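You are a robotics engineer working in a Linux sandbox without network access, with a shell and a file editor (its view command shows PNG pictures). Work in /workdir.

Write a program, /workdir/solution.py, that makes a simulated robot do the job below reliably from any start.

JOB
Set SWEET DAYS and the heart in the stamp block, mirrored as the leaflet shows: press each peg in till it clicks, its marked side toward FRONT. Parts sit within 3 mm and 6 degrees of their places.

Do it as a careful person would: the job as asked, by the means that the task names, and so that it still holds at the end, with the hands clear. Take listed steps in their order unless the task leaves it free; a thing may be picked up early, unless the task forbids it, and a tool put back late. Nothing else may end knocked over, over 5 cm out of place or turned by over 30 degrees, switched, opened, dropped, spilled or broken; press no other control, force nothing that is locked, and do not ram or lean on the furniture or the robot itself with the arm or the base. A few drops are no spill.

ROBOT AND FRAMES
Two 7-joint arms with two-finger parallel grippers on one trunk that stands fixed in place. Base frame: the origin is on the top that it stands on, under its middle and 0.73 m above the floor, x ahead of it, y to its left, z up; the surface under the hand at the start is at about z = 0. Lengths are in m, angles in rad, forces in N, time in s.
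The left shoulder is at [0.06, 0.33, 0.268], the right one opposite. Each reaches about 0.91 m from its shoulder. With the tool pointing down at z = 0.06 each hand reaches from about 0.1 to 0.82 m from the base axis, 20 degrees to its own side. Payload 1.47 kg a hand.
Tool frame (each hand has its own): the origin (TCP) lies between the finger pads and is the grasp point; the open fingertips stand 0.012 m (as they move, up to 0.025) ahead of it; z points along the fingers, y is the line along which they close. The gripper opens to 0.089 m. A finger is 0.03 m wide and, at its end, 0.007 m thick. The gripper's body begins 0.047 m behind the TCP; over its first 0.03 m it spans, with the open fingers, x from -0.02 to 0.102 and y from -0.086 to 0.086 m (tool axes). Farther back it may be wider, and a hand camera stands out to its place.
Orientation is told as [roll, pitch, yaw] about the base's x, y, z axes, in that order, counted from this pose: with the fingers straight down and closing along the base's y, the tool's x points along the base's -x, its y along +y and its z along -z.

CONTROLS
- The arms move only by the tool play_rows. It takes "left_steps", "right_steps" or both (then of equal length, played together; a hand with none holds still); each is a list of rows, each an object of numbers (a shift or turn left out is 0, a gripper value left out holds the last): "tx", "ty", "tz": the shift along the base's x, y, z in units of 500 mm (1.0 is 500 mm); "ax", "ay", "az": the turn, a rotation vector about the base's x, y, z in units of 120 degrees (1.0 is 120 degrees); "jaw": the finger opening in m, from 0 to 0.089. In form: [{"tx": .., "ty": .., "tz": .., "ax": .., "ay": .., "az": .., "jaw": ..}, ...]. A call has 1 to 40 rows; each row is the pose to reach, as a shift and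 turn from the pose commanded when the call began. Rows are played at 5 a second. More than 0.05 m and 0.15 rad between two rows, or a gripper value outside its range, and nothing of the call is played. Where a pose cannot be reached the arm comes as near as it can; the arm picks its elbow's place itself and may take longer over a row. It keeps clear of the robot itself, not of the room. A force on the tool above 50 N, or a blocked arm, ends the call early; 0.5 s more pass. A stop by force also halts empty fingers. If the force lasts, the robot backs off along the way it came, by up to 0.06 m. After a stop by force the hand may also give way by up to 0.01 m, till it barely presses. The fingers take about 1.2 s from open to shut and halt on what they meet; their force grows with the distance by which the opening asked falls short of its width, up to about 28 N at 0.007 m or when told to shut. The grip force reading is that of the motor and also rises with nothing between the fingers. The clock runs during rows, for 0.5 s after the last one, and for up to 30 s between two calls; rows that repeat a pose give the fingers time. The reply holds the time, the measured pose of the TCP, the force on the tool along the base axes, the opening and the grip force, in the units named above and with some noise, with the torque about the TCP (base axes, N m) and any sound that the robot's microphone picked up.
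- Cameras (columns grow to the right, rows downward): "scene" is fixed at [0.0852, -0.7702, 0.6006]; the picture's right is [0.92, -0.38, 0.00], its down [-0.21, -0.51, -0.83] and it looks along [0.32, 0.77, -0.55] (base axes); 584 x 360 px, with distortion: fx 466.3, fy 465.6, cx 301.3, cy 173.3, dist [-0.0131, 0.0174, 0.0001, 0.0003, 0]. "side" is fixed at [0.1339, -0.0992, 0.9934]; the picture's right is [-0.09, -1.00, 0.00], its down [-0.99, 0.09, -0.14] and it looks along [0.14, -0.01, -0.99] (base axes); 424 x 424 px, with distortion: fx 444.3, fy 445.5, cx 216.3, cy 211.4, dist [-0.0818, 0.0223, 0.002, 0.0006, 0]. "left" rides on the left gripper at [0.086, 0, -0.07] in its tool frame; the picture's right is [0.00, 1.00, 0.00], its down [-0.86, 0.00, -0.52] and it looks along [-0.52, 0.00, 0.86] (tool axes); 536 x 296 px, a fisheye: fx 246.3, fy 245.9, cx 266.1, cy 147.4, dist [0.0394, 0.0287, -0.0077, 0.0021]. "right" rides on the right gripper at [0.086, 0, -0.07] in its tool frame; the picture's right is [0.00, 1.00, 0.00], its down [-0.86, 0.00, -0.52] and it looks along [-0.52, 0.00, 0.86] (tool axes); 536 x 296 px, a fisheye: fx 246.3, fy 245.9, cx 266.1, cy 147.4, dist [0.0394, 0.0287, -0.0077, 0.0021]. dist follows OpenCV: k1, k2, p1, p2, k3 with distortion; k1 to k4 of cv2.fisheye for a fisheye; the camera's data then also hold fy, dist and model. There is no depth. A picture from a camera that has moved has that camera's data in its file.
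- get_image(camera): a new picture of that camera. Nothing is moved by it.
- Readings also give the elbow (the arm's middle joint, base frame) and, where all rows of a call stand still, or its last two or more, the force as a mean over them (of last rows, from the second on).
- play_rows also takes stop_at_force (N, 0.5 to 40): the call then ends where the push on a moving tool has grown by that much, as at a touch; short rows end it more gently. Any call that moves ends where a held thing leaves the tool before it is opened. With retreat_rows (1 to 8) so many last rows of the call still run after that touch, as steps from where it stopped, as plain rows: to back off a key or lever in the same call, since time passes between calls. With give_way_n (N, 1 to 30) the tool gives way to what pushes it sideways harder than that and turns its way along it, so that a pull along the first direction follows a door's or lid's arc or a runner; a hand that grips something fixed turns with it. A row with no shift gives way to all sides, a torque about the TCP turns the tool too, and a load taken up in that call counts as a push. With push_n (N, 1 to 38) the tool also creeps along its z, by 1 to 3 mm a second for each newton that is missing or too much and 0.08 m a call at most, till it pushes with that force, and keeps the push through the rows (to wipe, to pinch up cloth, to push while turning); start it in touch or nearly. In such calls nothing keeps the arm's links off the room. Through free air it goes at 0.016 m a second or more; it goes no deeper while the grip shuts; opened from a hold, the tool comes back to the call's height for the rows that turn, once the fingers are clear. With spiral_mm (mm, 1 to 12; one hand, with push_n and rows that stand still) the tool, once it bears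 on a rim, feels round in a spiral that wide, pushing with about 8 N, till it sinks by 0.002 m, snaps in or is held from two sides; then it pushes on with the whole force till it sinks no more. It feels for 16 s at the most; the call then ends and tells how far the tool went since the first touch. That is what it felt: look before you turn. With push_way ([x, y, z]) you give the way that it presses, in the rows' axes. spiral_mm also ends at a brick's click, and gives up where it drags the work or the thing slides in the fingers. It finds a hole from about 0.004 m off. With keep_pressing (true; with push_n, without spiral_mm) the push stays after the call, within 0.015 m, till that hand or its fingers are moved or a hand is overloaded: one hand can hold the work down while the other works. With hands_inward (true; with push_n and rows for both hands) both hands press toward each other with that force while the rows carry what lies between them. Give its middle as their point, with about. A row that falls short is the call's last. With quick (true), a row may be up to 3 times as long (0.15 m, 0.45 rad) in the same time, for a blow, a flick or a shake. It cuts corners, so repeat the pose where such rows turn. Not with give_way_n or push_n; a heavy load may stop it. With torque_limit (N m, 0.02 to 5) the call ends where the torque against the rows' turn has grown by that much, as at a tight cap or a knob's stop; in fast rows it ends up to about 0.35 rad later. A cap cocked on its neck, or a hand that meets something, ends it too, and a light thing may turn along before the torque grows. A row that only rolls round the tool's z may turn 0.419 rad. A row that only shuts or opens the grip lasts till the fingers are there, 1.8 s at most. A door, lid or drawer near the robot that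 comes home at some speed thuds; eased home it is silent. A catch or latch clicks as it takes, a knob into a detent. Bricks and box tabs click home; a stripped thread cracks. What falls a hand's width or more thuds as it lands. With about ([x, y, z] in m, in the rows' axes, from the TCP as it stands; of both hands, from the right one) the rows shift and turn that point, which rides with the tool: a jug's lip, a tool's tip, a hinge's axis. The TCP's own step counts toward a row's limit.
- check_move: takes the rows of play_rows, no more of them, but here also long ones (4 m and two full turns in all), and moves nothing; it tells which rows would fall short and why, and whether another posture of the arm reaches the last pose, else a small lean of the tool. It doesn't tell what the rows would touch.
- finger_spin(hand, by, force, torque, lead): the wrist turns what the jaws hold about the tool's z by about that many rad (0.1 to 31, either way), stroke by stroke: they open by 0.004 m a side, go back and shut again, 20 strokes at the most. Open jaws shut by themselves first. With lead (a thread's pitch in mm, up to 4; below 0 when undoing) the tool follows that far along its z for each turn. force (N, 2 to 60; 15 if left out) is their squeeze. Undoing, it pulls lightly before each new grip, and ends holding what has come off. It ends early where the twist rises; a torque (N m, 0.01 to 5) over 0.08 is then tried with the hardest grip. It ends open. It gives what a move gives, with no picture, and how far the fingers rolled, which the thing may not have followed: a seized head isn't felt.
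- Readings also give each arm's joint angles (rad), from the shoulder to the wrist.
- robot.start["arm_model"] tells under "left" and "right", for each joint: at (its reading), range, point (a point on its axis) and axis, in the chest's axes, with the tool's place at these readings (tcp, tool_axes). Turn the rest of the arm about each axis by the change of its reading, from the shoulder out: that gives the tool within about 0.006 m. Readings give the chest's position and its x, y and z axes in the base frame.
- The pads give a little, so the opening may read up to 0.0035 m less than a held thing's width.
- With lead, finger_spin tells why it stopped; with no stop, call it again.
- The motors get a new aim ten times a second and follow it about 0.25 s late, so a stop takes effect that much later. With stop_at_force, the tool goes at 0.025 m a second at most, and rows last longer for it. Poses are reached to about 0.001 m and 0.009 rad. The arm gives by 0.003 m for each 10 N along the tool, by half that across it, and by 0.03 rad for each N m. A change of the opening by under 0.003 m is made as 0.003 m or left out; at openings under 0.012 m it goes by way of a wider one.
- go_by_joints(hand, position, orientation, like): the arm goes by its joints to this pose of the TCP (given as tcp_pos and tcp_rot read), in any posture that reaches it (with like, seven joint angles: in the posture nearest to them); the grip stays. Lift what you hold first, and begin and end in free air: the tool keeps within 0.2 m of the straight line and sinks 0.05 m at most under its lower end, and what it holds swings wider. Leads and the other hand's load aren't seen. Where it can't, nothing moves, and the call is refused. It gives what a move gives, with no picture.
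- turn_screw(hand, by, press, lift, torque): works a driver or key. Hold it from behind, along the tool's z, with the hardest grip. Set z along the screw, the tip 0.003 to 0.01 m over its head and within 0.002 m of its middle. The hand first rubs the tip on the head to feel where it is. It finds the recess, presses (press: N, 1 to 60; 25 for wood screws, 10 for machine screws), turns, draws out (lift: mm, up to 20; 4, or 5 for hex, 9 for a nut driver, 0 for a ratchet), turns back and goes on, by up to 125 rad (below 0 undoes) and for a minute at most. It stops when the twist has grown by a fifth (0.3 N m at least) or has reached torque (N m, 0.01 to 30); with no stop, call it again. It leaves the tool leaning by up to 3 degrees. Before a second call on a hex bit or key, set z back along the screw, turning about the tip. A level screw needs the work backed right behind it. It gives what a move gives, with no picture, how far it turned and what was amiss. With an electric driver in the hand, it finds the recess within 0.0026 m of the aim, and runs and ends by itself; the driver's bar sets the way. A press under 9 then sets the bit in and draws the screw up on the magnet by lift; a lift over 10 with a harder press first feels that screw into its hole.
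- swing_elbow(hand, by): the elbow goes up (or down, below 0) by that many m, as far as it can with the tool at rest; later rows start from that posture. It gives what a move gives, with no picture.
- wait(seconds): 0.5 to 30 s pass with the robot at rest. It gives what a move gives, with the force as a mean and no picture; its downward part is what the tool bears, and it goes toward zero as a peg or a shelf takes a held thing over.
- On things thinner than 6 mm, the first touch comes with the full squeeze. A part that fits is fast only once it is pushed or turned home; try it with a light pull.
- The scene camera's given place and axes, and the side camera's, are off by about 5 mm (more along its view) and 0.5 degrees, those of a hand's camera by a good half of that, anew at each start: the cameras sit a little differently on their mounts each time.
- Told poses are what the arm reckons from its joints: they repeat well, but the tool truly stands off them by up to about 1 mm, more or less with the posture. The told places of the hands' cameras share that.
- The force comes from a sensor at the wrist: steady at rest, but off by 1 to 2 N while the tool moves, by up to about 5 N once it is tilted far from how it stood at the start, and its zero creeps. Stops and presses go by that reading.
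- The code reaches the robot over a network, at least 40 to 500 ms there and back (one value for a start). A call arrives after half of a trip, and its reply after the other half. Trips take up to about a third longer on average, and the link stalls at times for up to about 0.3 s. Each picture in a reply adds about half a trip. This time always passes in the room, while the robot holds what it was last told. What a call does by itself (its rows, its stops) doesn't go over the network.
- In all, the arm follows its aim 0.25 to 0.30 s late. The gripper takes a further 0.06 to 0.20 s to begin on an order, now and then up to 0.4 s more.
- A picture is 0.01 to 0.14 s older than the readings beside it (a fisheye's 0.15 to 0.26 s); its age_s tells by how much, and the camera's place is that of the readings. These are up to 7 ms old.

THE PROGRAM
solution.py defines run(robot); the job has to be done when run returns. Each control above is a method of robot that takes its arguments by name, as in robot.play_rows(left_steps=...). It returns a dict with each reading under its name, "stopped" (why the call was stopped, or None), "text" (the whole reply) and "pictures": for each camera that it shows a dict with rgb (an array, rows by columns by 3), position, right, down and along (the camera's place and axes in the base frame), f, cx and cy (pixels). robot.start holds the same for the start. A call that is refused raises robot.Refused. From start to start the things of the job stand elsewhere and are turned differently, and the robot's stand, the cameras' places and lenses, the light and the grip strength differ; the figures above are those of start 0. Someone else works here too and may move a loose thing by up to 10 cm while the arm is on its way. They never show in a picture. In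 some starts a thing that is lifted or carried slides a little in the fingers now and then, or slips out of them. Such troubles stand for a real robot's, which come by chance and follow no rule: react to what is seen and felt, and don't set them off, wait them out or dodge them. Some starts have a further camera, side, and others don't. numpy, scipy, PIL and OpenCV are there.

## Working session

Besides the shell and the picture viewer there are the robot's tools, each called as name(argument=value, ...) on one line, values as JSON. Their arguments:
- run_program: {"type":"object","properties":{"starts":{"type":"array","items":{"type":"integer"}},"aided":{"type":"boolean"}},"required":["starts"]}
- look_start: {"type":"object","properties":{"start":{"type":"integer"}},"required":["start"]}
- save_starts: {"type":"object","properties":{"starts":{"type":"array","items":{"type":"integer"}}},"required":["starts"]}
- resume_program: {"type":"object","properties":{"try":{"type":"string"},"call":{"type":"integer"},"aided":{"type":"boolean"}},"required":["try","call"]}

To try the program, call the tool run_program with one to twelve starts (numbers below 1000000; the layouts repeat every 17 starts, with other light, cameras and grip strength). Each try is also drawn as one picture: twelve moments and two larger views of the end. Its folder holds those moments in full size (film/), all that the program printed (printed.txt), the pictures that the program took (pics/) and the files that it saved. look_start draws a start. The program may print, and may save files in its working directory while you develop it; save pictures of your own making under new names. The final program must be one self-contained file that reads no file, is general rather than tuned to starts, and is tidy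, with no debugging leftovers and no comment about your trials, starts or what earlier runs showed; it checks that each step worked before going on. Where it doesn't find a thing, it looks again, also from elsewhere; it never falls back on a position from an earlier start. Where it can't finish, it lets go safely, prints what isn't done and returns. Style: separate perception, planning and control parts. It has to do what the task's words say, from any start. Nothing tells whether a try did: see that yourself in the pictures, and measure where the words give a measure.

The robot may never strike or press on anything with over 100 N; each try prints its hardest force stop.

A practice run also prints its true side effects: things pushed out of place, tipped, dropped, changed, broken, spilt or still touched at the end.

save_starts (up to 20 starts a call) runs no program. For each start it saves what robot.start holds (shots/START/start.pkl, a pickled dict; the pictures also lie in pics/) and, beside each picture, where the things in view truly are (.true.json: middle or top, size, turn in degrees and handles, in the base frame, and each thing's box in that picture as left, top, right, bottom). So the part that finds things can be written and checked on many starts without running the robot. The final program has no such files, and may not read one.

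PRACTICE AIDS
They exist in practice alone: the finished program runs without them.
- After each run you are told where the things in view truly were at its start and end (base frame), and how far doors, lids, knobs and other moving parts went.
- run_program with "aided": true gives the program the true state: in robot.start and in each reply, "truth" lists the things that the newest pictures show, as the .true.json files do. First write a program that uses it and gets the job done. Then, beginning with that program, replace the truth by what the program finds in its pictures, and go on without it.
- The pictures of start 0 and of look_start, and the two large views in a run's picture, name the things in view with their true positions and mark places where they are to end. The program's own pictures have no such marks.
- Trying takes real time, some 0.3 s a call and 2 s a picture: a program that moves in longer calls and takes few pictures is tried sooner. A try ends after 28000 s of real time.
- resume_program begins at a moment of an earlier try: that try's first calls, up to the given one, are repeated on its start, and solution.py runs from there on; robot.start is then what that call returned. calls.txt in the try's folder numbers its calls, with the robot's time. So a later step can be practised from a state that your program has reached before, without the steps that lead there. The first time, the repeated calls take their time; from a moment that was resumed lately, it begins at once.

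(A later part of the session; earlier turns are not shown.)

View /workdir/runs/022_start1018/film.png

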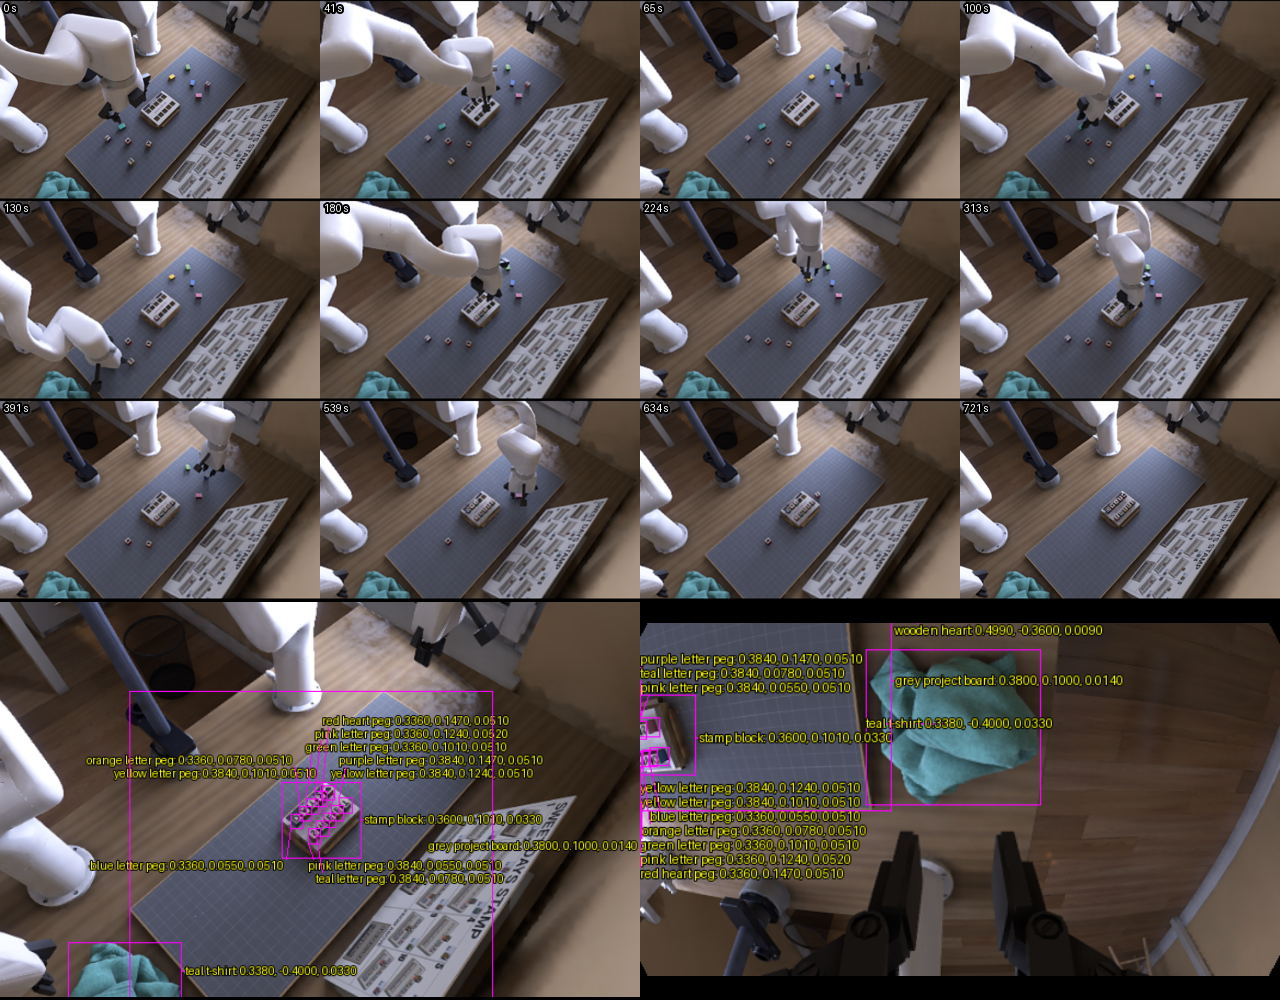

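```bash
cd /workdir; cat runs/022_start1018/printed.txt; echo ---; grep -nEi "open\(|pickle|np\.load|imread|imwrite|truth|debug|dbg|inject|start ?[0-9]|trial|earlier run|TODO" solution.py; echo ---; grep -nE "^(import|from|class |def |# )" solution.py | head -120; python -m pyflakes solution.py 2>/dev/null; for s in 1010 1011; do cat runs/021_start$s/printed.txt 2>/dev/null; done
```

```text
Peg E: the peg met something on its way down
Peg E: the fingers didn't get hold of it
Peg S: it has slipped out of the fingers
---
---
6:from collections import deque
7:from contextlib import suppress
8:from dataclasses import dataclass, replace
9:from functools import lru_cache
10:from itertools import product
12:import cv2
13:import numpy as np
14:from scipy.optimize import least_squares
15:from scipy.spatial.transform import Rotation
20:# --------------------------------------------------------------------------
21:# The kit and the hands
22:# --------------------------------------------------------------------------
23:# Block frame: x away from FRONT, y to the left as seen from FRONT, z up from
24:# the top face. Peg frame: x away from the marked side, z toward the letter.
25:# Rectangles are (x from, x to, y from, y to).
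41:# The leaflet's steps: the far row, then the front row, each from right to left.
45:# Each peg's colour as hue in degrees and strength, and its letter in mm as strokes or as an outline.
65:# --------------------------------------------------------------------------
66:# Geometry
67:# --------------------------------------------------------------------------
70:class Pose:
94:def turn(axes, angles):
99:def bearing(vector):
103:def wrap(angle):
107:def flat_pose(x, y, z, yaw):
111:def box_corners(low, high):
115:def inside(rectangle, points, margin=0.0):
121:def ground_height(block, points):
128:def socket_rectangle(index):
132:# --------------------------------------------------------------------------
133:# Perception: pictures
134:# --------------------------------------------------------------------------
136:class View:
188:def sample(image, pixels, outside=None):
200:def plane_grid(rectangle, step, z=0.0):
206:def blur(image, sigma):
210:# --------------------------------------------------------------------------
211:# Perception: the block
212:# --------------------------------------------------------------------------
214:def find_block(view, near=None):
240:def block_edges(camera, empty):
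260:def measure_edges(view, block, empty, reach):
286:def fit_block(views, block, empty, mount, mount_is_free):
321:def white_of(view, block):
328:# --------------------------------------------------------------------------
329:# Perception: where the loose pegs are
330:# --------------------------------------------------------------------------
341:def block_bodies(block, filled):
350:def seat(index):
355:class MatView:
394:def find_shapes(mat_view, block):
416:def resting_poses(places, lying):
424:def shape_score(cues, middles, axes, gap):
451:def fit_shape(mat_view, spot, lying):
470:# --------------------------------------------------------------------------
471:# Perception: which peg it is, and how it is turned
472:# --------------------------------------------------------------------------
480:class Peg:
500:def ink(letter, is_mark):
518:def facing(view, pose, normal):
524:def ink_light(view):
529:def ink_match(view, pose, light, middle, right, up, is_mark):
545:def side_patches(view, pose, heights, image):
554:def colour_match(view, pose):
563:def read_peg(view, shape):
596:def is_turned_wrongly(view, pose, letter):
606:def update_pegs(remembered, view, block, filled):
615:# --------------------------------------------------------------------------
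616:# Perception: a dropped peg, wherever and however it has come to rest
617:# --------------------------------------------------------------------------
619:class ColourView:
644:def find_spots(colour_views, place, reach):
663:def fit_stray(colour_views, spot):
681:def find_strays(views, place, letter, lookalikes, block):
689:# --------------------------------------------------------------------------
690:# Planning
691:# --------------------------------------------------------------------------
692:# A tool pose is told by its heading, the way from the fingers to the camera,
693:# and its tilt, which raises the camera. The fingers always close level.
706:def tool_pose(p, heading, tilt=0.0):
710:def heading_of(tool):
714:def tilt_of(tool):
718:def twist(shoulder, tool):
723:def stretch(shoulder, point):
727:def cramp(shoulder, tool):
732:def uncramped(shoulder, place):
737:def interpolate(shoulder, waypoints, step, angle_step):
748:def route(start, goal):
755:class Surroundings:
798:class Plan:
815:def extent(pose, direction):
820:def level_directions(pose):
825:def opening_for(peg, grasp):
829:def look_poses(shoulder, peg):
837:def poses_around(shoulder, place, height):
843:def grasp_from_above(peg, heading, offset, tilt=0.0):
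850:def grasp_for_tipping(peg, direction, tilt):
858:def put_down(grip, spot, heading, tilt):
865:class Planner:
956:# --------------------------------------------------------------------------
957:# Control: one hand
958:# --------------------------------------------------------------------------
965:class Mishap(Exception):
969:class Dropped(Mishap):
973:class Disoriented(Mishap):
977:class Stuck(Exception):
981:class Hand:
1136:# --------------------------------------------------------------------------
1137:# Control: the job
1138:# --------------------------------------------------------------------------
1140:# Where a hand goes to find the block, on its own side, in the base frame.
1142:# Where a hand goes to look over its side of the board, in the block's frame.
1144:# The places around which a lost peg is looked for, in the block's frame.
1149:class Job:
1390:def run(robot):
Peg S: the fingers didn't get hold of it
Peg S: it has slipped out of the fingers
```

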